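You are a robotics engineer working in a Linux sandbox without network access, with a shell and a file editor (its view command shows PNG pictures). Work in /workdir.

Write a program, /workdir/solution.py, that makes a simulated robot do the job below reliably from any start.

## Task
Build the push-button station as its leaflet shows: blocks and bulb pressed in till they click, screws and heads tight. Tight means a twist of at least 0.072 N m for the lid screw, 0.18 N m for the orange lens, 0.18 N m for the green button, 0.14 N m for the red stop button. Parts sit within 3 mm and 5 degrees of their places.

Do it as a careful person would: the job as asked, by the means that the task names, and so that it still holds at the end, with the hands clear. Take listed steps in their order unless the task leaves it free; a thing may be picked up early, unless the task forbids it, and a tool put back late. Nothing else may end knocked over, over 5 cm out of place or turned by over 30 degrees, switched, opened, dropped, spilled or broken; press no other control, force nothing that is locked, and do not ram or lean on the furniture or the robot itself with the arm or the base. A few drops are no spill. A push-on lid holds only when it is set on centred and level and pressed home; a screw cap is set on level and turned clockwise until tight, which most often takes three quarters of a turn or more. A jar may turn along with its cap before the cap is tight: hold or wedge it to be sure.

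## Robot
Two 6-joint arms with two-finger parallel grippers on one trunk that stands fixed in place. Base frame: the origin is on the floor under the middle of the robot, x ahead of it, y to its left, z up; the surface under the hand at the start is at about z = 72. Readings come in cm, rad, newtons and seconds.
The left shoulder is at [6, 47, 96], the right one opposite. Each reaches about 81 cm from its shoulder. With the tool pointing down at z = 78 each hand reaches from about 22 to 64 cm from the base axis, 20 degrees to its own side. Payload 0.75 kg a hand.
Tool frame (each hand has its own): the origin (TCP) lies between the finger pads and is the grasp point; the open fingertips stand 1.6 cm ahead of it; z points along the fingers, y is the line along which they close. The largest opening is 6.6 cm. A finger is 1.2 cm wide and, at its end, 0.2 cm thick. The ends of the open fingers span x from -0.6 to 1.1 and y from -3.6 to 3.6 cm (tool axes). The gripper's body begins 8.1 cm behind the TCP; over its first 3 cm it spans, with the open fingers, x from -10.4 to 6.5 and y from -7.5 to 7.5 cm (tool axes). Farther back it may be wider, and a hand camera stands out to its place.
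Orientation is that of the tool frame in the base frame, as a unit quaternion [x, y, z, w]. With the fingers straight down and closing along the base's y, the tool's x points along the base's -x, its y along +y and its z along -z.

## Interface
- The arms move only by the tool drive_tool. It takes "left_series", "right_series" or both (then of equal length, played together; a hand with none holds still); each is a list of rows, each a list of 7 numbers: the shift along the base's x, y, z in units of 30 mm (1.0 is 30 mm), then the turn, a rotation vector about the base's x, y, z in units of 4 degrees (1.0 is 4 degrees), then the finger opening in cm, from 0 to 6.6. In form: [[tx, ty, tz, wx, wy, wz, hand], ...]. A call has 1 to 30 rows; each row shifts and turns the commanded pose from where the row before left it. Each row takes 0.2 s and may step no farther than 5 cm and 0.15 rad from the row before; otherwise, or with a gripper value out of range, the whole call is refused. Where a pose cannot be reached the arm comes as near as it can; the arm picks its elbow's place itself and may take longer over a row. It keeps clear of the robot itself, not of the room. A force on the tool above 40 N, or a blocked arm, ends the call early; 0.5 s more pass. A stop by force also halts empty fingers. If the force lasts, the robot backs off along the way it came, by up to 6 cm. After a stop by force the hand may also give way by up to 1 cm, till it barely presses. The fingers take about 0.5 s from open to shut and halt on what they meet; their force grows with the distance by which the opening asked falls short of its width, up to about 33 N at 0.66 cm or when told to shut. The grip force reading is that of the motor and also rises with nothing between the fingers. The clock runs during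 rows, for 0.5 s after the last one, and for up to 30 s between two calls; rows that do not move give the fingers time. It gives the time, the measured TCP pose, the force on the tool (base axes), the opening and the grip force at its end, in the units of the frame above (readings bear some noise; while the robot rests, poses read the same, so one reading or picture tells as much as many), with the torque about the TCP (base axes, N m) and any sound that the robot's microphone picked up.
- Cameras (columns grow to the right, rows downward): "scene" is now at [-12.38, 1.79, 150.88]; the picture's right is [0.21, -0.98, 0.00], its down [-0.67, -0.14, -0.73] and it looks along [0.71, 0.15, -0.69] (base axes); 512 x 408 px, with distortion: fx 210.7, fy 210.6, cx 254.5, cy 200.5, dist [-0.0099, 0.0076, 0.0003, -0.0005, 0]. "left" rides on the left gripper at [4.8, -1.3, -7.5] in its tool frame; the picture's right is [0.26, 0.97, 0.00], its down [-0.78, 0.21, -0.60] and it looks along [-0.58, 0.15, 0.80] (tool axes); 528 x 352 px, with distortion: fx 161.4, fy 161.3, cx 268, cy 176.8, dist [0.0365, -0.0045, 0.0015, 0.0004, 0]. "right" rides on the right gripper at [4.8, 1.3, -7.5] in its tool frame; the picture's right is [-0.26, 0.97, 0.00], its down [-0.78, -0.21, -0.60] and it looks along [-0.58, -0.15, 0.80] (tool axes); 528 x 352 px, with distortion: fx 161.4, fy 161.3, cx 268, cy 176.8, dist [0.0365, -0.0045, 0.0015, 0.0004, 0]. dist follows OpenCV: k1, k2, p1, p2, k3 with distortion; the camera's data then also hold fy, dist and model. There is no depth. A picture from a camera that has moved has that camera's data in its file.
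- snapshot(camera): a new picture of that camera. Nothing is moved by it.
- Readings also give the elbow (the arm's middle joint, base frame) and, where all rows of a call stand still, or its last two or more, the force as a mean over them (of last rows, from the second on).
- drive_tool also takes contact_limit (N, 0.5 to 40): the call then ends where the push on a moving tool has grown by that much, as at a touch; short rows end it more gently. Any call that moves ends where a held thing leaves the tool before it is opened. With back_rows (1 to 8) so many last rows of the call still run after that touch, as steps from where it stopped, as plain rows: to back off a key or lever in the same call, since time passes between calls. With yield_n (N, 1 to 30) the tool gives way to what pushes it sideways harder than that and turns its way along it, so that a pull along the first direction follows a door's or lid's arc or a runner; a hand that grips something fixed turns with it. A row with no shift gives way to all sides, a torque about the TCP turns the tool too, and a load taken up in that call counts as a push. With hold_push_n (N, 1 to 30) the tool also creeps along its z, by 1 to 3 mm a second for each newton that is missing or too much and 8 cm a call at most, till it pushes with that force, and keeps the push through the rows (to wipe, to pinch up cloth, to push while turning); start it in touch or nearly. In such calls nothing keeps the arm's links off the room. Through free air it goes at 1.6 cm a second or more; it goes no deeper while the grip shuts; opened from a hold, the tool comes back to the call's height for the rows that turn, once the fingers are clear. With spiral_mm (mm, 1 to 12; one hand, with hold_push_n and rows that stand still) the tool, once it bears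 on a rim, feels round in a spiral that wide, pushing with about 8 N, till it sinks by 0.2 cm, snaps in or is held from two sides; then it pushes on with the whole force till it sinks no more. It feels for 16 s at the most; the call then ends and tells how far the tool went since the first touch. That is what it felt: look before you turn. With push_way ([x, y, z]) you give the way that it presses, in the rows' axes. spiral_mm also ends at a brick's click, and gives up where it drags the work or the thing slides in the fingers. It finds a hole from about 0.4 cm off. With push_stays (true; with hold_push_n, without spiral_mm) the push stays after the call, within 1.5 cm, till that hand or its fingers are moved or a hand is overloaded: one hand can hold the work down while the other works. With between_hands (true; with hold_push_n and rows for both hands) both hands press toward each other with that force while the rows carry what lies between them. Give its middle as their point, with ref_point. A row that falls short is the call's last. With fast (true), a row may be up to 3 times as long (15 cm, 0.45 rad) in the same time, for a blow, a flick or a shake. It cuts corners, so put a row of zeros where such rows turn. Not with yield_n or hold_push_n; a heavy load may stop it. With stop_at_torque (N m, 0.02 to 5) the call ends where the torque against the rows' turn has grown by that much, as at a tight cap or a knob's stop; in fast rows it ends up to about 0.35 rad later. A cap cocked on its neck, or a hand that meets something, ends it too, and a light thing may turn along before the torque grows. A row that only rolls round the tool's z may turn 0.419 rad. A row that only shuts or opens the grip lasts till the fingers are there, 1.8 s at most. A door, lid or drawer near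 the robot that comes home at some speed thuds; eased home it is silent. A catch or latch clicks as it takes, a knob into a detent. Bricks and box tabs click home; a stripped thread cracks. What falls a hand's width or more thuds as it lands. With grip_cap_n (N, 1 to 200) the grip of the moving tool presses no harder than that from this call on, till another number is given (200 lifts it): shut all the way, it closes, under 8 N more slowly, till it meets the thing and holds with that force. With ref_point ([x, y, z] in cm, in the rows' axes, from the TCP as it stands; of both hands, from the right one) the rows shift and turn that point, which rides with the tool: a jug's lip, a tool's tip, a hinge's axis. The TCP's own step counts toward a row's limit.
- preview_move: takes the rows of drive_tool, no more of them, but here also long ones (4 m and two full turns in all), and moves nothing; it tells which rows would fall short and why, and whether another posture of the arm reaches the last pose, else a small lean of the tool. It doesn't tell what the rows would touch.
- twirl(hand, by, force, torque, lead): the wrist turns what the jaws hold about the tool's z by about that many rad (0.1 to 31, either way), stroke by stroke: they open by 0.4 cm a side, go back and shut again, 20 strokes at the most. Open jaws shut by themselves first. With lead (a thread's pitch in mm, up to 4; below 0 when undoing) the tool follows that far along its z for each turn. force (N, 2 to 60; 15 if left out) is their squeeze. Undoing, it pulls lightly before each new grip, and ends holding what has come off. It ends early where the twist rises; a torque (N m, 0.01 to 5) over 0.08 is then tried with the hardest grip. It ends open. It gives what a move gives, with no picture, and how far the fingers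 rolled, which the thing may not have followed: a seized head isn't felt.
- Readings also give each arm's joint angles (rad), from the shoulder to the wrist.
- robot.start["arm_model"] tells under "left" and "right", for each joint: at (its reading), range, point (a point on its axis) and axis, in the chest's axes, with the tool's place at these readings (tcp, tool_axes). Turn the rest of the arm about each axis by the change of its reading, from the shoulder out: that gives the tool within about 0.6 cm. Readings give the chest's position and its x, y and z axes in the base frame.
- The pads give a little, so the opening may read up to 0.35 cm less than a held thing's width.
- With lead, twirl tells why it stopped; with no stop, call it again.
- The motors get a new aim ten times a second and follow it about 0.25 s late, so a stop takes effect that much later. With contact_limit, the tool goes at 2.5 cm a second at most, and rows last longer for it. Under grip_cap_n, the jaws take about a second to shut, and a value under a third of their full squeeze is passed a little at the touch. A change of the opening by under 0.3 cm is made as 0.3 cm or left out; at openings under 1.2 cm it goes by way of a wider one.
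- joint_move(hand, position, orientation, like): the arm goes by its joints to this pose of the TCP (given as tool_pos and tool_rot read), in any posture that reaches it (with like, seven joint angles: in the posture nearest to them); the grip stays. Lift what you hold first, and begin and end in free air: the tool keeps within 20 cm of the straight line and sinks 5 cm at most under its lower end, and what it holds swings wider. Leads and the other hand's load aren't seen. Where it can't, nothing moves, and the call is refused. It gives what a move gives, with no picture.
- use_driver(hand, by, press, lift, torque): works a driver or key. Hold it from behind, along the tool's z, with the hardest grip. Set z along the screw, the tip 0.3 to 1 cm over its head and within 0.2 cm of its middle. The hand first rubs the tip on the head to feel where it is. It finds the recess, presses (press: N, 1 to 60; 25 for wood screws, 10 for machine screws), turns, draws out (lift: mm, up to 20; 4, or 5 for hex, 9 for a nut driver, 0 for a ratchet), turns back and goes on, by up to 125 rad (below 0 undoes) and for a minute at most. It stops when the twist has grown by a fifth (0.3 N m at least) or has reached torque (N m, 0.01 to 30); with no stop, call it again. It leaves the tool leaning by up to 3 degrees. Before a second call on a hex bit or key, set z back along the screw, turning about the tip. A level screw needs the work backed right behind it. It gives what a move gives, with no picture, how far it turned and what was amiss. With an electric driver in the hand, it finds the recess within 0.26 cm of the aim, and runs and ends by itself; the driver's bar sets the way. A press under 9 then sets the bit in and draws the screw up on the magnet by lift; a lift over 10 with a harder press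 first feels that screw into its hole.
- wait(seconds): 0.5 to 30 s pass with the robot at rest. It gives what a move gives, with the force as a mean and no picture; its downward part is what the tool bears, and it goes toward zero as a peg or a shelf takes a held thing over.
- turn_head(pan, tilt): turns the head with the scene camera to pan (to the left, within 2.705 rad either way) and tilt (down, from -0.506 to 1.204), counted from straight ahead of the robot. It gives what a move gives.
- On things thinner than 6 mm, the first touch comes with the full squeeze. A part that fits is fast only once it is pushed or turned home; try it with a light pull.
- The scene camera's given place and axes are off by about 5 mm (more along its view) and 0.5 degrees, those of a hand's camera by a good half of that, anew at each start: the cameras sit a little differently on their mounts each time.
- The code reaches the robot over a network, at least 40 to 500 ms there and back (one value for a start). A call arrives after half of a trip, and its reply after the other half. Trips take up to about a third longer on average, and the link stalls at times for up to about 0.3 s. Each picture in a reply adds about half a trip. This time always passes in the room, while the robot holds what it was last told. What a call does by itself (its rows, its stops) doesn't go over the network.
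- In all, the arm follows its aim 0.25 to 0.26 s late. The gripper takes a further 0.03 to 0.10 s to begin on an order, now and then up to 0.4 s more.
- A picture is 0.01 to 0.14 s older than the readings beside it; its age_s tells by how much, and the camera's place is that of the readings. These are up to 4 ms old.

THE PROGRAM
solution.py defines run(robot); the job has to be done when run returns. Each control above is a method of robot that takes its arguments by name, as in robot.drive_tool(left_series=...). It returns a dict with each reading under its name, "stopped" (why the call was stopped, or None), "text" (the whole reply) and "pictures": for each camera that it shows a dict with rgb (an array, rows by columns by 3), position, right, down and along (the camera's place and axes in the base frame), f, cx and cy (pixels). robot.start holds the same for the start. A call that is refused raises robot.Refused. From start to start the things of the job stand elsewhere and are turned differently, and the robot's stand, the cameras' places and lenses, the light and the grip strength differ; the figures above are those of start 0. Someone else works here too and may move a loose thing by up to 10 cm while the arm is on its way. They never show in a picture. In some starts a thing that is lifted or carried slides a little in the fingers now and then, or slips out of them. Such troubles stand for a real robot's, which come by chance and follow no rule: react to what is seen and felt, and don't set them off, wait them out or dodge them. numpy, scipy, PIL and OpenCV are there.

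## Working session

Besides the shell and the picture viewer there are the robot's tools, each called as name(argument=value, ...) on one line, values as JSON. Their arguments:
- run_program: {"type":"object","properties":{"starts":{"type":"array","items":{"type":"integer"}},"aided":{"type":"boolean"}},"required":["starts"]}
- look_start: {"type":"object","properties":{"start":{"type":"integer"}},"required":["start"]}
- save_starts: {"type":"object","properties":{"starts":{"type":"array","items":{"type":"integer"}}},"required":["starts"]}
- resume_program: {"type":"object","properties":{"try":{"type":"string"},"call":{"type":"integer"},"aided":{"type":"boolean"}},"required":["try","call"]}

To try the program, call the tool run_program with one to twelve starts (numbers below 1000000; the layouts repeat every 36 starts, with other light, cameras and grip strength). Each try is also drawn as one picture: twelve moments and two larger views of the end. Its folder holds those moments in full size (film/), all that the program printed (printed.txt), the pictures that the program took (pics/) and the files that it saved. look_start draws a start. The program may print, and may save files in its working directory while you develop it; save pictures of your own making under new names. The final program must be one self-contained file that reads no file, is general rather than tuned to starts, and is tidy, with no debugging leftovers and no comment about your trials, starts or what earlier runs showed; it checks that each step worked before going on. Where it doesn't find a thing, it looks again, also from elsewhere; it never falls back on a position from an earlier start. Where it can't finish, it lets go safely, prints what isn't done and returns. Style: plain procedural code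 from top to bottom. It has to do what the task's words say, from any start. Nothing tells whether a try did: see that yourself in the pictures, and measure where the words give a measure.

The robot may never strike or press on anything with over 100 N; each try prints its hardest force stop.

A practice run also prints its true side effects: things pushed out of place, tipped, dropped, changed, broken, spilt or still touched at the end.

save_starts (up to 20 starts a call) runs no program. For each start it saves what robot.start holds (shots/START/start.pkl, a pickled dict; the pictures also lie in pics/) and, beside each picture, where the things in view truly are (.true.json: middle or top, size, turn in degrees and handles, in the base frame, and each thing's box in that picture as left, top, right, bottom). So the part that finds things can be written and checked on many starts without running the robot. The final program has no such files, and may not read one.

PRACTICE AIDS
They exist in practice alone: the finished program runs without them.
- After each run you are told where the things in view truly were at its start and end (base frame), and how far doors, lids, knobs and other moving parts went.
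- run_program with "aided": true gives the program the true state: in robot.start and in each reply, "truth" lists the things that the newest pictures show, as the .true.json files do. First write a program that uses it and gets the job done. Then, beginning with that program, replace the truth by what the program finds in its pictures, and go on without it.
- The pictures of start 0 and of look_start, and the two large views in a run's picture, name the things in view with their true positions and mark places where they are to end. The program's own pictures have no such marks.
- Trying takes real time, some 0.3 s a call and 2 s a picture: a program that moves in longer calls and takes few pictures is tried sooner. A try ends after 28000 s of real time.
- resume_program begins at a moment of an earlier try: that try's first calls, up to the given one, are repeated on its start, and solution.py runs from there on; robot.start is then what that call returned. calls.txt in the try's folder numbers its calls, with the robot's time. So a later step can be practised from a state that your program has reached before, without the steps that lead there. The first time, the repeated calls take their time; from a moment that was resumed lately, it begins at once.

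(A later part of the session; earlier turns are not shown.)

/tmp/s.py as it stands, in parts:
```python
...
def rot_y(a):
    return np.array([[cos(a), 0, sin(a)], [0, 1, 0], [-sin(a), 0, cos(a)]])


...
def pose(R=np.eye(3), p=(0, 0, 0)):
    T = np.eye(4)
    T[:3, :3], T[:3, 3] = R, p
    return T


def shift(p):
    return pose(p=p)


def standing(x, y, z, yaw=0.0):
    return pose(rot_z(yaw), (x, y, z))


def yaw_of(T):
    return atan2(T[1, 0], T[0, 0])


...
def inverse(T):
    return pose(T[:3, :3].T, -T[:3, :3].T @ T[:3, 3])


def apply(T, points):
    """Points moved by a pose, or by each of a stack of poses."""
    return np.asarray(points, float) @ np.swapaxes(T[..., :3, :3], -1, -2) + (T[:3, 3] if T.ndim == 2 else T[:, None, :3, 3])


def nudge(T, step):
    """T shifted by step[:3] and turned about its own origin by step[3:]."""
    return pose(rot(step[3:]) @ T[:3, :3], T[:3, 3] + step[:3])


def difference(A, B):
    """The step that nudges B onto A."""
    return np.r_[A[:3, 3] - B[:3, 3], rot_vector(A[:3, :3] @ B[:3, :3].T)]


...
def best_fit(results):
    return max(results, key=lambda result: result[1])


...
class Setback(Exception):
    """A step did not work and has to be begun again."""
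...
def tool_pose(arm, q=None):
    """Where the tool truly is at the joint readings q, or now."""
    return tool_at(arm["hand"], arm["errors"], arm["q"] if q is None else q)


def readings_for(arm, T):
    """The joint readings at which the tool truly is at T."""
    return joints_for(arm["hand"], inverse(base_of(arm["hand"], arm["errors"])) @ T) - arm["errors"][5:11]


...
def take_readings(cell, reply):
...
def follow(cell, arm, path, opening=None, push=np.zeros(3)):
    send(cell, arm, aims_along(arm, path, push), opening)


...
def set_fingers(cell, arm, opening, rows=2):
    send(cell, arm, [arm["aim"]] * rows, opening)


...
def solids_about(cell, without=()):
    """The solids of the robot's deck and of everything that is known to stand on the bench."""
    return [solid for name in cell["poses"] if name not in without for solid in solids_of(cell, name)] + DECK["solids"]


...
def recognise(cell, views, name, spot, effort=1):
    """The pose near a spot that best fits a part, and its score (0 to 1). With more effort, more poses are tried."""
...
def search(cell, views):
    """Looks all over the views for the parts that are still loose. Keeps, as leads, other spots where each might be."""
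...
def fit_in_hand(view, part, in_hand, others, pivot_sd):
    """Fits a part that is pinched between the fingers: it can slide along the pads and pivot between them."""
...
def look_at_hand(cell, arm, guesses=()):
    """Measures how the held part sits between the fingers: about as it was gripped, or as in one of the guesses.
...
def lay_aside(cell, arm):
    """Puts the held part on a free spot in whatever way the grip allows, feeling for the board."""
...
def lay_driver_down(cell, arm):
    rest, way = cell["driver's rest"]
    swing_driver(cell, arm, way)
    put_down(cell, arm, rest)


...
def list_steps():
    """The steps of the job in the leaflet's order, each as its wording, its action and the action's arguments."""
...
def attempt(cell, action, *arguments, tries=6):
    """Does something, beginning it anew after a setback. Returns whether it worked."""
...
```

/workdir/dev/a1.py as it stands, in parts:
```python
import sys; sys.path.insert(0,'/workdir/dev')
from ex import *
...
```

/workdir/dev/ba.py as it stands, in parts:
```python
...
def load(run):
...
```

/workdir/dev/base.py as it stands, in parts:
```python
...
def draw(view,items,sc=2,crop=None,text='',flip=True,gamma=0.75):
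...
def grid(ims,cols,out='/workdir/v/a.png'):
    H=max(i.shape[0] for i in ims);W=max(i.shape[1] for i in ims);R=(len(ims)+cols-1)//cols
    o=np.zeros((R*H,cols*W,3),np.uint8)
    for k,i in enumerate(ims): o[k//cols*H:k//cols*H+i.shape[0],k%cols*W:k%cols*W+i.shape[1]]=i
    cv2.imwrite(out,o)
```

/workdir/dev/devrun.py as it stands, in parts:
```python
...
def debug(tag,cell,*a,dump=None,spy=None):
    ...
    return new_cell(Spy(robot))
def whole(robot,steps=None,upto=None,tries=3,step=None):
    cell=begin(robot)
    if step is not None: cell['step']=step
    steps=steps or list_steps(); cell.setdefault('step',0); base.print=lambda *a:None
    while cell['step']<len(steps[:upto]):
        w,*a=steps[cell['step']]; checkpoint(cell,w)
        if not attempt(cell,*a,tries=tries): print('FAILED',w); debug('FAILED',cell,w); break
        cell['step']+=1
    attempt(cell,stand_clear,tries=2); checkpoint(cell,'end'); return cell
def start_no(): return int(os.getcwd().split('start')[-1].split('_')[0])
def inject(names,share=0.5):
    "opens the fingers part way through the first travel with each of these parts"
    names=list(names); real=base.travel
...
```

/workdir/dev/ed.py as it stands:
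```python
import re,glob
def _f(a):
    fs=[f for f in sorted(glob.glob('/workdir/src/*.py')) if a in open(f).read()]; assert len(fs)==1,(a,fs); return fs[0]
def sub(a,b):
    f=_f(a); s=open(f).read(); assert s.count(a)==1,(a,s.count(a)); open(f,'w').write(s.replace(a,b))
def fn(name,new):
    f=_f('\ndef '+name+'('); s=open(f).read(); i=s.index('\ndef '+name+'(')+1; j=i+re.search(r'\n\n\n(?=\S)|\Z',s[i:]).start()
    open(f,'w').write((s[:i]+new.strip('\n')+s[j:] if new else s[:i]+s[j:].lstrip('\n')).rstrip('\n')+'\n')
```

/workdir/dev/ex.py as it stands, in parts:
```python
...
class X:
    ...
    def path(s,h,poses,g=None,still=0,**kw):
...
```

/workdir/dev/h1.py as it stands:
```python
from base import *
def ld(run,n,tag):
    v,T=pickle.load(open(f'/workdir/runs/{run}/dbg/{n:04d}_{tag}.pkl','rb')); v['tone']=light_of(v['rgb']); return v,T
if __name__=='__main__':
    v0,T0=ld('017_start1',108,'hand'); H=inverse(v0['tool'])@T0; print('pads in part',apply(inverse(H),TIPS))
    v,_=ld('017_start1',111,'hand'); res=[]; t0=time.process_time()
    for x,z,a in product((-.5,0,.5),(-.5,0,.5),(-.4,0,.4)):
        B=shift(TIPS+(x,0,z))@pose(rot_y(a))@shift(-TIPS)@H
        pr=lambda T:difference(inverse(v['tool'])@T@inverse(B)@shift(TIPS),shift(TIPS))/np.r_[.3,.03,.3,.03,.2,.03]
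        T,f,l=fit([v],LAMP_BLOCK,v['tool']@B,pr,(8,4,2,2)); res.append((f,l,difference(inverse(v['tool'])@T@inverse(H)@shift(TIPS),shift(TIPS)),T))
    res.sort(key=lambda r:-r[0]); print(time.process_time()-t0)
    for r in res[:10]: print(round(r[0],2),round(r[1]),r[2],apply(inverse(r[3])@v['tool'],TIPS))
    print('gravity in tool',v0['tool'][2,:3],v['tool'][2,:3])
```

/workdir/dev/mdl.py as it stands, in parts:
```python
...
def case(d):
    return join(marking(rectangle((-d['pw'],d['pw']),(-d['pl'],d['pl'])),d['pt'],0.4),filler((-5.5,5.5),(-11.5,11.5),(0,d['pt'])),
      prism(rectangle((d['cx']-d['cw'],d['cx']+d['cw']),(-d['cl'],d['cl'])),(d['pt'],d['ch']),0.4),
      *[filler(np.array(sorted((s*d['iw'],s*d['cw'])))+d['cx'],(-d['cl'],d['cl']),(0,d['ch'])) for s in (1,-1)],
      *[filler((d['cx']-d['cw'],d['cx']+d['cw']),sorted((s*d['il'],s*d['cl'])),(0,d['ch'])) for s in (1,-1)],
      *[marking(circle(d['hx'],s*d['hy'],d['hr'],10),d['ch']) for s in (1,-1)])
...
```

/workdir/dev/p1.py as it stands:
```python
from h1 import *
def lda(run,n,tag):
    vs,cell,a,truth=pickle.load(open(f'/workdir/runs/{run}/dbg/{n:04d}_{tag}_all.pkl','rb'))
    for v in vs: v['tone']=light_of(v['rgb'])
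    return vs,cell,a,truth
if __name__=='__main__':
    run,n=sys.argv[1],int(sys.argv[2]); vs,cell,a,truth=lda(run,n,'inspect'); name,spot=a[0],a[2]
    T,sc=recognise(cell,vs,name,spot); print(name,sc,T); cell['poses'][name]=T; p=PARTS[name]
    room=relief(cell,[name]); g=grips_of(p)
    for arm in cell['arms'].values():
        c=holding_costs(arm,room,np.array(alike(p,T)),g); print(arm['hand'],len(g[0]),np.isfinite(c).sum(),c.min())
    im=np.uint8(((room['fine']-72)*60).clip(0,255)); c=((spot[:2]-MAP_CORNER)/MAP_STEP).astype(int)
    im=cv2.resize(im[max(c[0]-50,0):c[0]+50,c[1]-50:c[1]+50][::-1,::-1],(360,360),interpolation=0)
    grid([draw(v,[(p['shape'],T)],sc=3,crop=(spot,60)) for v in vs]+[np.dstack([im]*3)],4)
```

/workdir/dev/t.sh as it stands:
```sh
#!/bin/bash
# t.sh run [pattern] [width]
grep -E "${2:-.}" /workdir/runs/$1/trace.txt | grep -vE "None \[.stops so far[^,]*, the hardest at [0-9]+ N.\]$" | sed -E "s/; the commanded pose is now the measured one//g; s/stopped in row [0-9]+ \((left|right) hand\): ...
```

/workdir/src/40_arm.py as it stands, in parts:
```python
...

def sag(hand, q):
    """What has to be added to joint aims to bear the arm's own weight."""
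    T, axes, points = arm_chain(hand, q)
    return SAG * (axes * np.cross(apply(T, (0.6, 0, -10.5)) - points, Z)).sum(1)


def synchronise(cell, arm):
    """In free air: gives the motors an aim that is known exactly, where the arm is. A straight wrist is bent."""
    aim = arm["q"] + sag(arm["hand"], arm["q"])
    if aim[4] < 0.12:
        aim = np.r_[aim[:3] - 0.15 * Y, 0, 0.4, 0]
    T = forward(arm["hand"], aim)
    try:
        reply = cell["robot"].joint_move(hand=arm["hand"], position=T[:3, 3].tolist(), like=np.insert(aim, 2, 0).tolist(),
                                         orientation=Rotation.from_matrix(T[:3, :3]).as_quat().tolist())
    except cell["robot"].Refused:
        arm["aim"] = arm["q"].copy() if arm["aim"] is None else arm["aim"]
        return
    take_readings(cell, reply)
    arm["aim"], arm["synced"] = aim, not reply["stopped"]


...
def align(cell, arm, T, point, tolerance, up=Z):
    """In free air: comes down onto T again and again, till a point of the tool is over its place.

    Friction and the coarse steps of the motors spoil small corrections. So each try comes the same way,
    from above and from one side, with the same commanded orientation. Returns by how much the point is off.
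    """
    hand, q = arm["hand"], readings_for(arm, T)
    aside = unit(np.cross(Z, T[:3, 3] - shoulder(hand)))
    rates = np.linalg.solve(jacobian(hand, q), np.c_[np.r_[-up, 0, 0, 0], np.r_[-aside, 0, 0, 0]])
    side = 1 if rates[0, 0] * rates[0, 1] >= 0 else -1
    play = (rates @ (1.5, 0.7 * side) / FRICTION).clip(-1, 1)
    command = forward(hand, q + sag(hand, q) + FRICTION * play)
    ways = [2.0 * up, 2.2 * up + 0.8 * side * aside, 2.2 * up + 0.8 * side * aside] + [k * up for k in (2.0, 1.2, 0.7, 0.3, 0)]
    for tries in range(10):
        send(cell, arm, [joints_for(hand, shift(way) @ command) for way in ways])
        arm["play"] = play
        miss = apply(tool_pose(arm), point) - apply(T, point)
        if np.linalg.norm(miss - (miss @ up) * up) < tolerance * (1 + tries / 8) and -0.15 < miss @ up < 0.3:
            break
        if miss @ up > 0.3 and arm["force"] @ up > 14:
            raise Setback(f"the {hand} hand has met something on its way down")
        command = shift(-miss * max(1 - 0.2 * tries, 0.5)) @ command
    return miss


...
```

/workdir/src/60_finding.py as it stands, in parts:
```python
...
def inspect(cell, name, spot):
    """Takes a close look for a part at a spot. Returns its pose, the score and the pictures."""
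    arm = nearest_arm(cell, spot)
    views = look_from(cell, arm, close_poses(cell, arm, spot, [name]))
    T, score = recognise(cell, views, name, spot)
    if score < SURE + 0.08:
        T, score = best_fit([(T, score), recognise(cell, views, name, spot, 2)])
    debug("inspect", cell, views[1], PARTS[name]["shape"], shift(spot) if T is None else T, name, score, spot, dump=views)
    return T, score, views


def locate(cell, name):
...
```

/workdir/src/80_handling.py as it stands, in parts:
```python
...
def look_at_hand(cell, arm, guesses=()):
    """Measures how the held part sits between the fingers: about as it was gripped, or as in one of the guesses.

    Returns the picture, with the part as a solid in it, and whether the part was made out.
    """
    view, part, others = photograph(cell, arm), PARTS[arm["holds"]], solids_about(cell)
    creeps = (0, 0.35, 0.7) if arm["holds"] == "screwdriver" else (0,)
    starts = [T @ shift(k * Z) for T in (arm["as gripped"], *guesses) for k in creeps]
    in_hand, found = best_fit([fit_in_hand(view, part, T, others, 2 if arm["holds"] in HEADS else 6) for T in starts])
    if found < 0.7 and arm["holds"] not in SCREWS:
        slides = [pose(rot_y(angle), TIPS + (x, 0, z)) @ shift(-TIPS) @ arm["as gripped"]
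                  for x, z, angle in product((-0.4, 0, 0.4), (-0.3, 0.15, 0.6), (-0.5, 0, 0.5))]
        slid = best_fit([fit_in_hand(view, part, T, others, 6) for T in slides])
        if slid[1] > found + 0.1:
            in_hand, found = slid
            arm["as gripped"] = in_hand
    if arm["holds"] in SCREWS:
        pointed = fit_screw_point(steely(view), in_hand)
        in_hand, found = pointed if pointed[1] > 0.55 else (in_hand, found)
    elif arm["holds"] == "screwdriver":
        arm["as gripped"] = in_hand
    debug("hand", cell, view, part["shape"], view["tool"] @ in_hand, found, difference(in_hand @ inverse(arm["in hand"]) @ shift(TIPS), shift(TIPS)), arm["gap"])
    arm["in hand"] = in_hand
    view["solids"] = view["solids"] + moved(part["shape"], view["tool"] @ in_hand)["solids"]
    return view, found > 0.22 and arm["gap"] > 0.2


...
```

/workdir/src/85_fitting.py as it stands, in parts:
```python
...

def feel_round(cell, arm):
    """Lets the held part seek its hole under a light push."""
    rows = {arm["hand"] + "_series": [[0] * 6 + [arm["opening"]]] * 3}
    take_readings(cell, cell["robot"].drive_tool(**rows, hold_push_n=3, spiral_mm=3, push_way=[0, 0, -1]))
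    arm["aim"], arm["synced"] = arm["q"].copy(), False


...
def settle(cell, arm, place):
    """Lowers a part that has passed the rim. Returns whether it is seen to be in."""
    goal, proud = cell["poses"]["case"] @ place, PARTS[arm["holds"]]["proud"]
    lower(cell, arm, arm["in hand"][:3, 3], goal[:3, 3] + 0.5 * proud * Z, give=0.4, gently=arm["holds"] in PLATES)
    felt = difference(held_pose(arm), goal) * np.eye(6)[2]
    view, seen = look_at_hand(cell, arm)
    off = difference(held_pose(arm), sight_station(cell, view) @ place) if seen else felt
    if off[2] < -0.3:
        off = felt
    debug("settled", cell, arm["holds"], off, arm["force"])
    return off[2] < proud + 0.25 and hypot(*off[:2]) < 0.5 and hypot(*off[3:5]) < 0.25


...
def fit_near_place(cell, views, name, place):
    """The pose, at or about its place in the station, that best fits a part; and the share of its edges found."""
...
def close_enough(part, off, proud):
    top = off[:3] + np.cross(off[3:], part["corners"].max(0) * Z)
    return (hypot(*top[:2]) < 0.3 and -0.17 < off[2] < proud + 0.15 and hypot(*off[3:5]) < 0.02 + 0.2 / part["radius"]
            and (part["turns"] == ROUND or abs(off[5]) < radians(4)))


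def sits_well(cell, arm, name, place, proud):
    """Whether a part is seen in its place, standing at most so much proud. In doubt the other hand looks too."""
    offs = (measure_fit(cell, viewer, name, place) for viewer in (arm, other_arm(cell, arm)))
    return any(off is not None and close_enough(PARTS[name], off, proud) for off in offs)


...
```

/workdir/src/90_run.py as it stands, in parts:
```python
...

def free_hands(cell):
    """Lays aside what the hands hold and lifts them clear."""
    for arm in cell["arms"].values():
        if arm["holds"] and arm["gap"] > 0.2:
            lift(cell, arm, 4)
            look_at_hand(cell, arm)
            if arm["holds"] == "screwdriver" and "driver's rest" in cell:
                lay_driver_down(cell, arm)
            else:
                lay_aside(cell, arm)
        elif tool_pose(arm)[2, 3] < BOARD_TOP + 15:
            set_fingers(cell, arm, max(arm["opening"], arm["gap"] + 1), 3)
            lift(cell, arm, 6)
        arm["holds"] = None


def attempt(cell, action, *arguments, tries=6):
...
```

```bash
cd /workdir && cp -r src /tmp/src_048 && cd dev && cat > /tmp/e1.py <<'EOF'
import sys; sys.path.insert(0,'/workdir/dev')
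from ed import *
sub('''        slides = [pose(rot_y(angle), TIPS + (x, 0, z)) @ shift(-TIPS) @ arm["as gripped"]
                  for x, z, angle in product((-0.4, 0, 0.4), (-0.3, 0.15, 0.6), (-0.5, 0, 0.5))]
        slid = best_fit([fit_in_hand(view, part, T, others, 6) for T in slides])
''','''        slides = [pose(rot_y(angle), TIPS + (x, 0, z)) @ shift(-TIPS) @ arm["as gripped"]
                  for x, z, angle in product((-0.4, 0, 0.4), (-0.3, 0.15, 0.6), pivots)]
        slid = best_fit([fit_in_hand(view, part, T, others, pivot_sd) for T in slides])
''')
sub('''    in_hand, found = best_fit([fit_in_hand(view, part, T, others, 2 if arm["holds"] in HEADS else 6) for T in starts])
''','''    pivot_sd, pivots = (2, (0,)) if arm["holds"] in HEADS else (6, (-0.5, 0, 0.5))
    in_hand, found = best_fit([fit_in_hand(view, part, T, others, pivot_sd) for T in starts])
''')
EOF
grep -h -B3 -A1 -E "\] hand " ../runs/04[3-8]*/trace.txt | head -0
cat > /tmp/an1.py <<'EOF'
import glob,re,numpy as np
for f in sorted(glob.glob('/workdir/runs/04[0-8]*/trace.txt')):
    name=None
    for l in open(f):
        m=re.search(r'\] PLAN (.*?) (left|right) ',l)
        if m: name=m.group(1)
        if '] drivergrip' in l: name='driver'
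        m=re.search(r'\[(\d+) .*\] hand ([\d.]+) \[(.*)\] ([\d.]+)',l)
        if m and name!='driver':
            d=np.array(m.group(3).split(),float)
            if np.linalg.norm(d*(1,1,1,3,3,3))>0.5 and 'screw' not in str(name): print(f.split('/')[-2],m.group(1),name,m.group(2),d.round(2),m.group(4))
EOF
python /tmp/an1.py | cut -c1-150 | tail -70
```

```text
040_start2 84 white lamp block 0.543 [-0.29  0.24  0.57  0.01  0.12  0.06] 1.82
040_start24 1073 black plate 0.696 [ 0.02 -0.02  0.29 -0.01  0.18 -0.  ] 2.98
040_start28 1109 black plate 0.69 [ 0.12 -0.02  0.17 -0.02  0.21 -0.01] 2.99
040_start5 83 white lamp block 0.899 [ 0.21 -0.5   0.08 -0.04 -0.01  0.1 ] 2.77
040_start5 111 white lamp block 0.416 [ 0.48 -0.13  0.47  0.11  0.18 -0.15] 1.78
040_start5 113 white lamp block 0.766 [ 0.12  0.04 -0.05  0.03 -0.19 -0.06] 1.78
040_start5 148 white lamp block 0.793 [ 0.02 -0.04 -0.04 -0.07 -0.13  0.09] 1.68
041_start0 82 white lamp block 0.804 [ 0.51 -0.04  0.55  0.03 -0.   -0.05] 1.71
041_start0 1057 black plate 0.674 [-0.05 -0.01  0.69 -0.01 -0.52 -0.01] 1.03
041_start0 1060 black plate 0.391 [ 0.01 -0.09 -0.06  0.01  0.3   0.04] 1.03
041_start0 1281 green button 0.517 [-0.16  0.01  0.04 -0.01 -0.16 -0.  ] 2.86
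041_start12 1074 black plate 0.566 [-0.14  0.01  0.39  0.01 -0.13 -0.01] 2.99
041_start12 1076 black plate 0.69 [ 0.01 -0.05 -0.45 -0.02  0.16 -0.01] 2.99
041_start12 1117 black plate 0.727 [ 0.17 -0.02  0.09 -0.02  0.21 -0.  ] 2.99
041_start12 1402 orange lens 0.699 [-0.14 -0.02 -0.07  0.03 -0.22  0.01] 2.83
041_start16 561 orange lens 0.731 [-0.49 -0.02  0.01 -0.02 -0.41 -0.01] 2.87
041_start16 1099 black plate 0.648 [ 0.03 -0.03  0.27 -0.03  0.17 -0.01] 2.98
041_start18 1259 green button 0.63 [-0.18 -0.04 -0.01  0.03 -0.16  0.01] 2.9
041_start18 1387 orange lens 0.692 [-0.16 -0.04 -0.02  0.05 -0.2   0.01] 2.88
041_start2 1404 orange lens 0.655 [-0.13 -0.01 -0.04  0.02 -0.19  0.  ] 2.82
041_start2 1406 orange lens 0.675 [ 0.15  0.   -0.03 -0.02  0.19 -0.  ] 2.82
041_start2 1408 orange lens 0.67 [-0.16 -0.01  0.02  0.01 -0.19  0.  ] 2.82
041_start2 1410 orange lens 0.713 [ 0.15  0.02 -0.04 -0.02  0.2  -0.  ] 2.82
041_start23 1115 black plate 0.668 [-0.11 -0.01  0.68 -0.02  0.18 -0.  ] 2.99
041_start25 324 bulb 0.544 [ 0.5   0.04 -0.    0.01  0.05  0.01] 1.06
041_start25 1110 black plate 0.699 [ 0.1  -0.07  0.21 -0.    0.19 -0.  ] 2.97
041_start25 1419 orange lens 0.62 [-0.16 -0.02 -0.01  0.03 -0.22  0.01] 2.84
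041_start25 1421 orange lens 0.724 [ 0.17  0.01 -0.02 -0.03  0.24 -0.01] 2.84
041_start30 1022 black plate 0.713 [ 0.11 -0.11  0.26 -0.02  0.26 -0.01] 2.99
041_start30 1025 black plate 0.724 [-0.04  0.1  -0.3   0.02 -0.26  0.  ] 2.99
041_start30 1039 black plate 0.658 [ 0.15 -0.04  0.21 -0.01  0.26  0.  ] 2.99
041_start30 1042 black plate 0.722 [-0.06  0.04 -0.31  0.   -0.25 -0.  ] 2.99
041_start30 1057 black plate 0.709 [ 0.04  0.    0.44 -0.01  0.26  0.  ] 2.99
041_start30 1060 black plate 0.711 [ 0.06 -0.02 -0.41  0.   -0.26 -0.01] 2.99
041_start30 1073 black plate 0.7 [ 0.17 -0.07  0.19 -0.    0.28  0.01] 2.99
041_start30 1076 black plate 0.713 [-0.08  0.07 -0.29 -0.   -0.26 -0.01] 2.99
041_start30 1089 black plate 0.663 [ 0.19 -0.07  0.16  0.    0.28  0.01] 2.99
041_start30 1092 black plate 0.711 [-0.12  0.06 -0.27 -0.   -0.27 -0.02] 2.99
041_start30 1105 black plate 0.718 [-0.    0.01  0.49 -0.01  0.25  0.  ] 2.99
041_start35 156 green switch block 0.731 [ 0.71 -0.    0.57  0.    0.55  0.  ] 1.68
041_start4 981 black plate 0.718 [ 0.09  0.05 -0.28  0.04  0.17  0.04] 2.98
041_start4 983 black plate 0.842 [-0.15 -0.04  0.3  -0.03 -0.19 -0.04] 2.98
046_start39 100 white lamp block 0.715 [-0.05  0.08  0.49 -0.01  0.14 -0.01] 1.7
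046_start39 435 lid 0.796 [ 0.22 -0.01  0.4   0.01 -0.08 -0.  ] 2.04
046_start45 229 red switch block 0.743 [ 0.29 -0.01  0.4  -0.02 -0.02 -0.  ] 1.67
046_start56 1178 black plate 0.66 [-0.15  0.03  0.4   0.04  0.22 -0.01] 2.98
046_start56 1180 black plate 0.629 [ 0.17 -0.   -0.29 -0.02 -0.18 -0.  ] 2.98
046_start56 1182 black plate 0.725 [-0.1   0.01  0.22  0.04  0.16 -0.  ] 2.98
046_start56 1190 black plate 0.77 [-0.1   0.01  0.35  0.    0.25 -0.01] 2.98
046_start68 145 green switch block 0.817 [ 0.72 -0.   -0.12 -0.01 -0.35 -0.09] 2.08
048_start12 1131 black plate 0.683 [-0.08 -0.1   0.5  -0.01  0.18 -0.  ] 2.99
048_start12 1440 orange lens 0.723 [-0.34  0.04 -0.21  0.   -0.46  0.  ] 2.83
048_start2 1063 black plate 0.702 [-0.26 -0.02  0.55  0.02  0.02  0.  ] 2.98
048_start52 304 bulb 0.601 [ 0.18 -0.03 -0.15  0.    0.16 -0.01] 1.04
048_start52 324 bulb 0.473 [-0.48  0.01 -0.16  0.    0.04 -0.01] 1.04
048_start52 1129 black plate 0.68 [-0.17 -0.12  0.65 -0.02  0.2  -0.  ] 2.99
048_start54 711 black plate 0.585 [-0.12  0.01  0.51 -0.01 -0.15 -0.  ] 2.99
048_start54 713 black plate 0.663 [ 0.02 -0.02 -0.48 -0.    0.14  0.  ] 2.99
048_start54 1252 black plate 0.652 [ 0.47 -0.07  0.66  0.    0.13 -0.02] 1.04
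048_start57 1084 black plate 0.835 [ 0.18 -0.04  0.38  0.01  0.61 -0.01] 2.99
048_start58 1120 black plate 0.702 [ 0.16 -0.01  0.16 -0.02  0.23 -0.  ] 2.97
048_start58 1304 black plate 0.709 [-0.12 -0.02 -0.14  0.03 -0.02 -0.15] 3.13
048_start60 1130 white plate 0.702 [-0.03 -0.02 -0.05  0.01 -0.17 -0.  ] 2.99
048_start68 322 bulb 0.577 [ 0.57  0.03 -0.32  0.   -0.05  0.01] 1.05
048_start68 1131 black plate 0.653 [ 0.14 -0.02  0.22  0.    0.23  0.  ] 2.98
048_start68 1134 black plate 0.615 [-0.18  0.   -0.04  0.   -0.23 -0.01] 2.98
048_start68 1325 green button 0.621 [-0.46 -0.07  0.29  0.01 -0.19  0.  ] 2.88
048_start68 1436 green button 0.521 [-0.35 -0.09  0.45  0.01  0.24  0.02] 2.85
048_start68 1438 green button 0.446 [ 0.33  0.05 -0.17  0.   -0.23 -0.  ] 2.85
048_start68 1585 orange lens 0.689 [-0.4   0.02 -0.15  0.01 -0.47  0.  ] 2.88
```

```bash
cd /workdir/dev && python /tmp/e1.py && cat > /tmp/e2.py <<'EOF'
import sys; sys.path.insert(0,'/workdir/dev')
from ed import *
sub('''def sag(hand, q):''','''def drive_loosely(cell, arm, way, count, **limits):
    """Shifts the commanded pose several times by a way, and leaves it to the robot how the joints follow."""
    rows = [[*(way / 3).tolist(), 0, 0, 0, arm["opening"]]] * count
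    take_readings(cell, cell["robot"].drive_tool(**{arm["hand"] + "_series": rows}, **limits))
    arm["aim"], arm["synced"] = arm["q"].copy(), False


def wrist_flips(q):
    """Whether the wrist is so straight or so far twisted that it may flip over."""
    return q[4] < 0.12 or abs(q[3]) > 2.5


def sag(hand, q):''')
sub('''where the arm is. A straight wrist is bent."""
    aim = arm["q"] + sag(arm["hand"], arm["q"])
    if aim[4] < 0.12:''','''where the arm is. A wrist that flips is set right."""
    aim = arm["q"] + sag(arm["hand"], arm["q"])
    if wrist_flips(aim):''')
sub('''    hand, q = arm["hand"], readings_for(arm, T)
    aside =''','''    hand, q = arm["hand"], readings_for(arm, T)
    if wrist_flips(q) or wrist_flips(readings_for(arm, shift(2.2 * up) @ T)):
        raise Setback(f"the {hand} wrist would flip")
    aside =''')
fn('feel_round','''
def feel_round(cell, arm):
    """Lets the held part seek its hole under a light push."""
    drive_loosely(cell, arm, np.zeros(3), 3, hold_push_n=3, spiral_mm=3, push_way=[0, 0, -1])
''')
sub('''    return off[2] < proud + 0.25 and hypot''','''    return off[2] < max(proud + 0.25, PARTS[arm["holds"]]["entry"] - 0.4) and hypot''')
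fn('free_hands','''
def free_hands(cell):
    """Lays aside what the hands hold and lifts them clear."""
    for arm in cell["arms"].values():
        if arm["holds"] and arm["gap"] > 0.2:
            drive_loosely(cell, arm, 0.8 * Z, 6)
            look_at_hand(cell, arm)
            if arm["holds"] == "screwdriver" and "driver's rest" in cell:
                lay_driver_down(cell, arm)
            else:
                lay_aside(cell, arm)
        elif tool_pose(arm)[2, 3] < BOARD_TOP + 15:
            set_fingers(cell, arm, max(arm["opening"], arm["gap"] + 1), 3)
            drive_loosely(cell, arm, 0.8 * Z, 8)
        arm["holds"] = None
''')
EOF
python /tmp/e2.py; grep -h -B4 -A3 "out of reach," ../runs/048_start54/trace.txt ../runs/048_start60/trace.txt | cut -c1-220 | sed -E 's/ +/ /g'
```

```text
[1817 3261s] slide 1.433 [ 0.096 0.172 0.031 -0.024 -0.001 0.002] [0.849 2.076 0. 0. 0. 0.081] [-12.1 7.6 5.1] -0.029
[1818 3262s] slide 0.0 [ 0.066 0.21 0.001 -0.023 -0.002 0.004] [0.895 2.223 0. 0. 0. 0.084] [-12.1 7.9 5.4] 0.0
[1822 3267s] station 0.708 [-0.55 -0.184 0.038 -0.005 0. -0.025]
[1822 3267s] slid [ 0.066 -0.686 0.038 -0.005 0. -0.064] [-0.001 -0.05 0. 0. 0. 0.002]
[1825 3272s] NOTE drive_tool None ['left hand out of reach, approached as far as the arm can: row 1 (row 1: the arm is stretched; short by 0.7 cm and 0.035 rad)']
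[1825 3272s] SETBACK the left arm stopped: out of reach
[1827 3278s] CHECKPOINT end cpu 111 real 3424
--
[1371 2500s] hover 0.781 [ 0.057 0.012 -0.003 0.002 -0.003 0.002]
[1379 2512s] grip 2.86 2.96 [ 0.032 -0.035 -0.147 -0.001 0.005 0.002]
[1381 2514s] hand 0.775 [ 0.01 0.004 0.008 -0.004 0.023 -0. ] 2.86
[1384 2522s] hand 0.713 [ 0.008 -0.018 0.036 0.005 0.008 0.002] 2.86
[1399 2548s] NOTE drive_tool None ['left hand out of reach, approached as far as the arm can: row 1 (row 1: joint 2 at its end (1 is at the shoulder); short by 2.5 cm and 0.035 rad)']
[1399 2548s] SETBACK the left arm stopped: out of reach
[1409 2570s] station 0.772 [-0.038 -0.002 0.03 -0.001 0.008 0. ]
[1409 2570s] station 0.757 [ 0.001 0.049 0.001 -0. 0.008 0.003]
```

```bash
cd /workdir && dev/t.sh 048_start55 . 170 | sed -n '/set the right screw/,$p' | grep -v "\] station" | tail -50
```

```text
[685 1168s] hover .642 [-.029 .041 -.002 -. -. .]
[691 1176s] grip .78 .86 [-.033 .011 -.033 .007 -.002 .008]
[693 1177s] hand .969 [-.045 -.002 .007 .043 .001 -.001] .78
[695 1180s] hand .709 [.005 -.072 -.024 -.036 -.037 -.] .78
[699 1187s] hand .802 [.037 .03 -.027 .012 .014 .003] .78
[706 1203s] aligned left screw 0 [.075 -.044 3.857 .004 -.002 .007]
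[708 1205s] lower -.036 [.093 -.033 3.656 .004 -.002 .007] [-1. -1.8 4.1]
[711 1208s] hand .725 [-. -.028 .024 -.012 .015 -.002] .78
[714 1213s] hand .901 [.011 .002 -.02 .007 .005 .002] .78
[718 1222s] aligned left screw 1 [.021 .015 3.886 .004 -.002 .008]
[721 1225s] lower .38 [.036 .04 3.24 .003 -.001 .007] [.2 .2 1.1]
[736 1238s] sunk .699 [.001 .033 .399] [-.3 -.9 5.8]
[745 1252s] check left screw .181 [.27 .275 .609 -.016 .01 .012]
[752 1269s] check left screw .418 [.502 .232 .601 -.02 .058 .016]
[752 1269s] SETBACK the left screw does not sit in its place
[761 1289s] inspect left screw 0 [38.363 -4.902 78.208]
[823 1409s] survey .77
[829 1425s] inspect left screw .164 [74.488 22.921 72.334]
[836 1442s] inspect left screw .134 [47.199 -21.897 75.9]
[836 1442s] SETBACK the left screw was not found
[899 1560s] survey .777
[905 1577s] inspect left screw .171 [74.239 22.875 72.331]
[966 1695s] survey .778
[972 1712s] inspect left screw .188 [74.238 22.902 72.334]
[979 1729s] dragging [-.707 .707 .] [.158 -.024 -.313] [-6.3 2.4 4.5] [.654 -.233 -.719]
[980 1732s] dragged [-1.94 1.16 -.291] [7.3 -3.4 3.2]
[987 1745s] inspect left screw .149 [73.977 22.824 72.276]
[1048 1862s] survey .776
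[1054 1876s] inspect left screw .177 [47.179 -26.298 75.9]
[1060 1889s] inspect left screw .154 [47.183 -21.898 75.9]
[1067 1904s] inspect left screw 0 [45.235 36.404 72.462]
[1067 1904s] SETBACK the left screw was not found
[1130 2022s] survey .774
[1136 2037s] inspect left screw .147 [46.848 -26.603 74.86]
[1197 2151s] survey .77
[1203 2165s] inspect left screw .169 [47.177 -26.278 75.9]
[1209 2178s] inspect left screw .142 [47.179 -21.878 75.9]
[1216 2194s] inspect left screw 0 [45.207 36.423 72.462]
[1216 2194s] SETBACK the left screw was not found
[1279 2311s] survey .769
[1285 2326s] inspect left screw .156 [47.205 -26.301 75.9]
[1291 2339s] inspect left screw .128 [47.209 -21.901 75.9]
[1298 2354s] inspect left screw 0 [45.249 36.4 72.462]
[1359 2468s] survey .777
[1365 2482s] inspect left screw .154 [47.195 -26.282 75.9]
[1371 2495s] inspect left screw .16 [47.199 -21.882 75.9]
[1378 2511s] inspect left screw 0 [45.253 36.42 72.462]
[1378 2511s] SETBACK the left screw was not found
[1378 2511s] FAILED set the left screw in
[1381 2518s] CHECKPOINT end cpu 94 real 1945
```

```bash
cd /workdir/dev && cat > q3.py <<'EOF'
from p1 import *
ims=[]
for n,tag in ((745,'check'),(752,'check'),(761,'inspect')):
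    vs,cell,a,truth=lda('048_start55',n,tag); name='left screw'; place=shift(PARTS[name]['place'])
    cell['poses'].pop(name,None)
    t=time.time(); T,f=fit_near_place(cell,vs,name,place); case=cell['poses']['case']
    print(n,f,difference(inverse(case)@T,place),time.time()-t)
    print({k:(apply(inverse(case),v['centre']),v['size']) for k,v in truth.items() if 'screw' in k and 'driver' not in k or 'lid' in k})
    ims+=[draw(v,[(SCREW,T,(255,255,0),solids_about(cell,[name]))],sc=5,crop=(apply(case@place,4*Z),26)) for v in vs]
grid(ims,5)
EOF
python q3.py
```

```text
745 0.4058062543921557 [0.534 0.379 0.65  0.011 0.05  0.002] 2.6850740909576416
{'station lid': (array([0.161, 0.076, 5.5  ]), [17.6, 5.8, 3.9]), 'lid screw-22': (array([ 9.837, -8.85 ,  5.6  ]), [0.9, 0.9, 4.0]), 'lid screw-26': (array([  9.725, -13.05 ,   5.6  ]), [0.9, 0.9, 4.0]), 'lid screw-20': (array([ 0.74 , -7.526, 11.1  ]), [0.9, 0.9, 4.0]), 'lid screw-21': (array([ 0.14 , -7.724,  5.1  ]), [0.9, 0.9, 4.0]), 'lid screw-5': (array([0.782, 8.174, 5.5  ]), [0.9, 0.9, 4.0]), 'lid screw-6': (array([-0.32 ,  7.177, 12.2  ]), [0.9, 0.9, 4.0])}
752 0.4121975646923047 [ 0.571  0.122  0.6   -0.048  0.039 -0.   ] 2.6624271869659424
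{'station lid': (array([0.147, 0.076, 5.5  ]), [17.6, 5.8, 3.9]), 'lid screw-22': (array([ 9.838, -8.833,  5.6  ]), [0.9, 0.9, 4.0]), 'lid screw-26': (array([  9.734, -13.033,   5.6  ]), [0.9, 0.9, 4.0]), 'lid screw-20': (array([ 0.74 , -7.524, 11.1  ]), [0.9, 0.9, 4.0]), 'lid screw-21': (array([ 0.139, -7.724,  5.1  ]), [0.9, 0.9, 4.0]), 'lid screw-5': (array([0.754, 8.176, 5.5  ]), [0.9, 0.9, 4.0]), 'lid screw-6': (array([-0.347,  7.177, 12.2  ]), [0.9, 0.9, 4.0])}
761 0.39799165894144556 [ 0.787  0.333  0.671  0.001 -0.005 -0.003] 2.570324659347534
{'station lid': (array([0.147, 0.076, 5.5  ]), [17.6, 5.8, 3.9]), 'lid screw-22': (array([ 9.838, -8.833,  5.6  ]), [0.9, 0.9, 4.0]), 'lid screw-26': (array([  9.734, -13.033,   5.6  ]), [0.9, 0.9, 4.0]), 'lid screw-20': (array([ 0.74 , -7.524, 11.1  ]), [0.9, 0.9, 4.0]), 'lid screw-21': (array([ 0.139, -7.724,  5.1  ]), [0.9, 0.9, 4.0]), 'lid screw-5': (array([0.754, 8.176, 5.5  ]), [0.9, 0.9, 4.0]), 'lid screw-6': (array([-0.347,  7.177, 12.2  ]), [0.9, 0.9, 4.0])}
```

View /workdir/v/a.png

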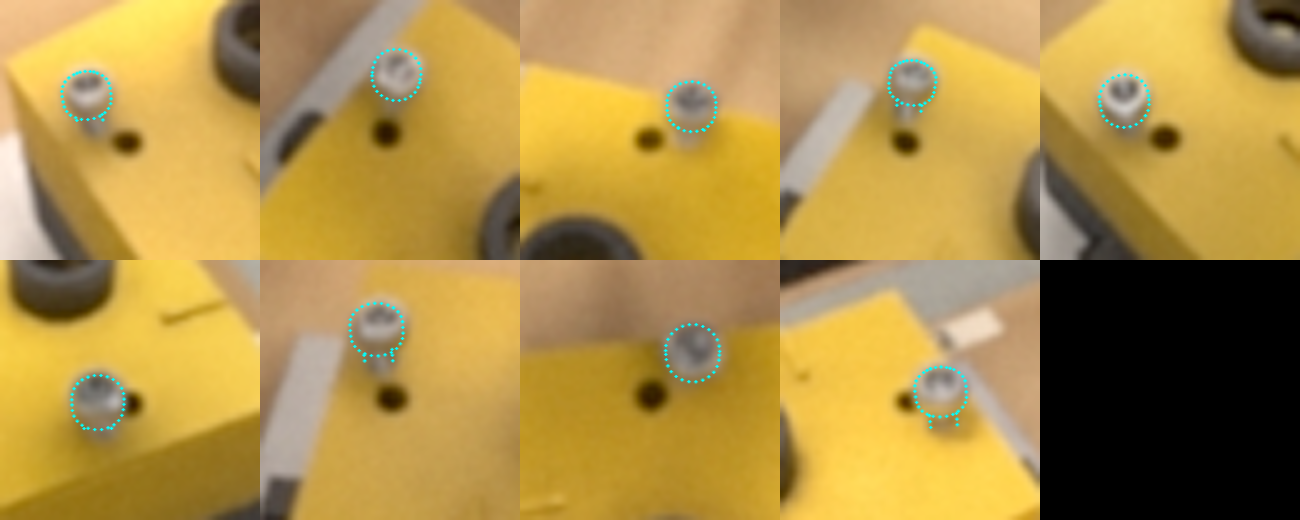

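```bash
cd /workdir/dev && cat > q4.py <<'EOF'
from p1 import *
import re
part=int(sys.argv[1])
for k,run in enumerate(sorted(glob.glob('/workdir/runs/048_*'))):
    if k%2!=part: continue
    run=run.split('/')[-1]
    for f in sorted(glob.glob(f'/workdir/runs/{run}/dbg/*_check_all.pkl')):
        n=int(os.path.basename(f)[:4]); vs,cell,a,truth=lda(run,n,'check'); name,old,oldoff=a[:3]
        if name in PLATES: continue
        case=cell['poses']['case']; T0=pickle.load(open(f.replace('_all',''),'rb'))[1]
        place=nudge(inverse(case)@T0,-oldoff); place=standing(*PARTS[name]['place'],yaw_of(place))
        T,fo=fit_near_place(cell,vs,name,place); off=difference(inverse(case)@T,place)
        thr=0.3 if name in SNAPS+SCREWS else .42; p=PARTS[name]
        a_,b_=old>thr and close_enough(p,oldoff,p['proud']),fo>thr and close_enough(p,off,p['proud'])
        print('CHG' if a_!=b_ else 'same',a_,run,n,name,round(old,2),round(fo,2),oldoff.round(2),off.round(2),flush=True)
        if name=='lid':
            cell['fitted']['lid']=place; cell['poses']['lid']=case@place
            for s in SCREWS:
                cell['poses'].pop(s,None); pl=shift(PARTS[s]['place']); T,fo=fit_near_place(cell,vs,s,pl); print('EMPTY',run,round(fo,2))
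EOF
(python q4.py 0 > /tmp/q4_0.txt & python q4.py 1 > /tmp/q4_1.txt; wait); cat /tmp/q4_?.txt | sed -E 's/ +/ /g' > /tmp/q4.txt; grep -c "same True" /tmp/q4.txt; grep -E "CHG|same False" /tmp/q4.txt; grep EMPTY /tmp/q4.txt | awk '{printf "%s ",$3}'; echo; grep screw /tmp/q4.txt | awk '{printf "%s ",$8}'
```

```text
185
same False 048_start55 745 left screw 0.18 0.41 [ 0.27 0.28 0.61 -0.02 0.01 0.01] [0.53 0.38 0.65 0.01 0.05 0. ]
same False 048_start55 752 left screw 0.42 0.41 [ 0.5 0.23 0.6 -0.02 0.06 0.02] [ 0.57 0.12 0.6 -0.05 0.04 -0. ]
0.2 0.19 0.15 0.15 0.14 0.15 0.14 0.18 0.12 0.13 0.17 0.14 0.14 0.15 0.16 0.16 0.14 0.17 0.16 0.14 0.19 0.13 0.16 0.15 
0.57 0.49 0.59 0.54 0.56 0.49 0.47 0.49 0.42 0.53 0.44 0.49 0.52 0.56 0.56 0.52 0.52 0.55 0.5 0.41 0.41 0.53 0.52 0.53 0.57 0.51 0.52 0.53 0.49 0.48 0.55 0.6 0.56 0.52 0.5 0.58 0.55 0.59 0.48 0.52 0.55 0.52 0.52 0.55 0.6 0.43 0.48 0.42 0.48 0.42 0.53 0.44 0.51 0.47 0.52 0.55 0.52 0.51 0.52 0.56 0.54 0.55 0.43 0.42 0.49 0.55 0.5 0.51 0.53 
```

```bash
cd /workdir/dev && cat > /tmp/e3.py <<'EOF'
import sys; sys.path.insert(0,'/workdir/dev')
from ed import *
sub('''        T, score = best_fit([(T, score), recognise(cell, views, name, spot, 2)])
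''','''        T, score = best_fit([(T, score), recognise(cell, views, name, spot, 2)])
    if name in SCREWS and np.linalg.norm((apply(cell["poses"]["case"], PARTS[name]["place"]) - spot)[:2]) < 2:
        in_lid = fit_near_place(cell, views, name, shift(PARTS[name]["place"]))
        T, score = in_lid if in_lid[1] > max(score, LIKELY) else (T, score)
''')
fn('close_enough','''
def close_enough(name, off, proud):
    """Whether a part that is off by so much sits well. A plate whose corner rides on a rib would turn with its head."""
    part = PARTS[name]
    top, corner = (off[:3] + np.cross(off[3:], point) for point in (part["corners"].max(0) * Z, (-2.3, 1.53, 0)))
    return (hypot(*top[:2]) < 0.3 and -0.17 < off[2] < proud + 0.15 and hypot(*off[3:5]) < 0.02 + 0.2 / part["radius"]
            and (part["turns"] == ROUND or abs(off[5]) < radians(4)) and (name not in PLATES or corner[2] < 0.17))
''')
sub('close_enough(PARTS[name], off, proud)','close_enough(name, off, proud)')
EOF
python /tmp/e3.py && python - <<'EOF'
s=open('/workdir/dev/devrun.py').read()
s=s.replace("def whole(robot,steps=None,upto=None,tries=3,step=None):","def whole(robot,steps=None,upto=None,tries=3,step=None,goon=None):")
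s=s.replace("""print('FAILED',w); debug('FAILED',cell,w); break
""","""
            print('FAILED',w); debug('FAILED',cell,w)
            later=[k for k,s in enumerate(steps) if s[0]==goon and k>cell['step']]
            if not later: break
            attempt(cell,free_hands); cell['step']=later[0]-1
""")
open('/workdir/dev/devrun.py','w').write(s)
EOF
cat > /workdir/solution.py <<'EOF'
import sys; sys.path.insert(0,'/workdir/dev')
from devrun import *
def run(robot):
    k=[1,3,6,7,9,10,13,14,17,19,20,21].index(start_no())
    inject([SCREWS[k%2]],(0.3,0.55,0.8,1.0)[k//2%4])
    inject([PLATES[k%3]],(0.95,0.85)[k%2])
    inject([list(HEADS)[k//2%3]],(0.85,0.95)[k%2])
    if k%4==0: inject(['screwdriver'],0.5)
    steps=list_steps()
    whole(robot,steps=steps[4:10]+(steps[10:14] if k%4==0 else [])+steps[14:20],tries=5,goon='fit the black plate')
EOF
cd /workdir && python -c "
import sys; sys.path.insert(0,'dev'); import devrun"
```

```text
(no output)
```

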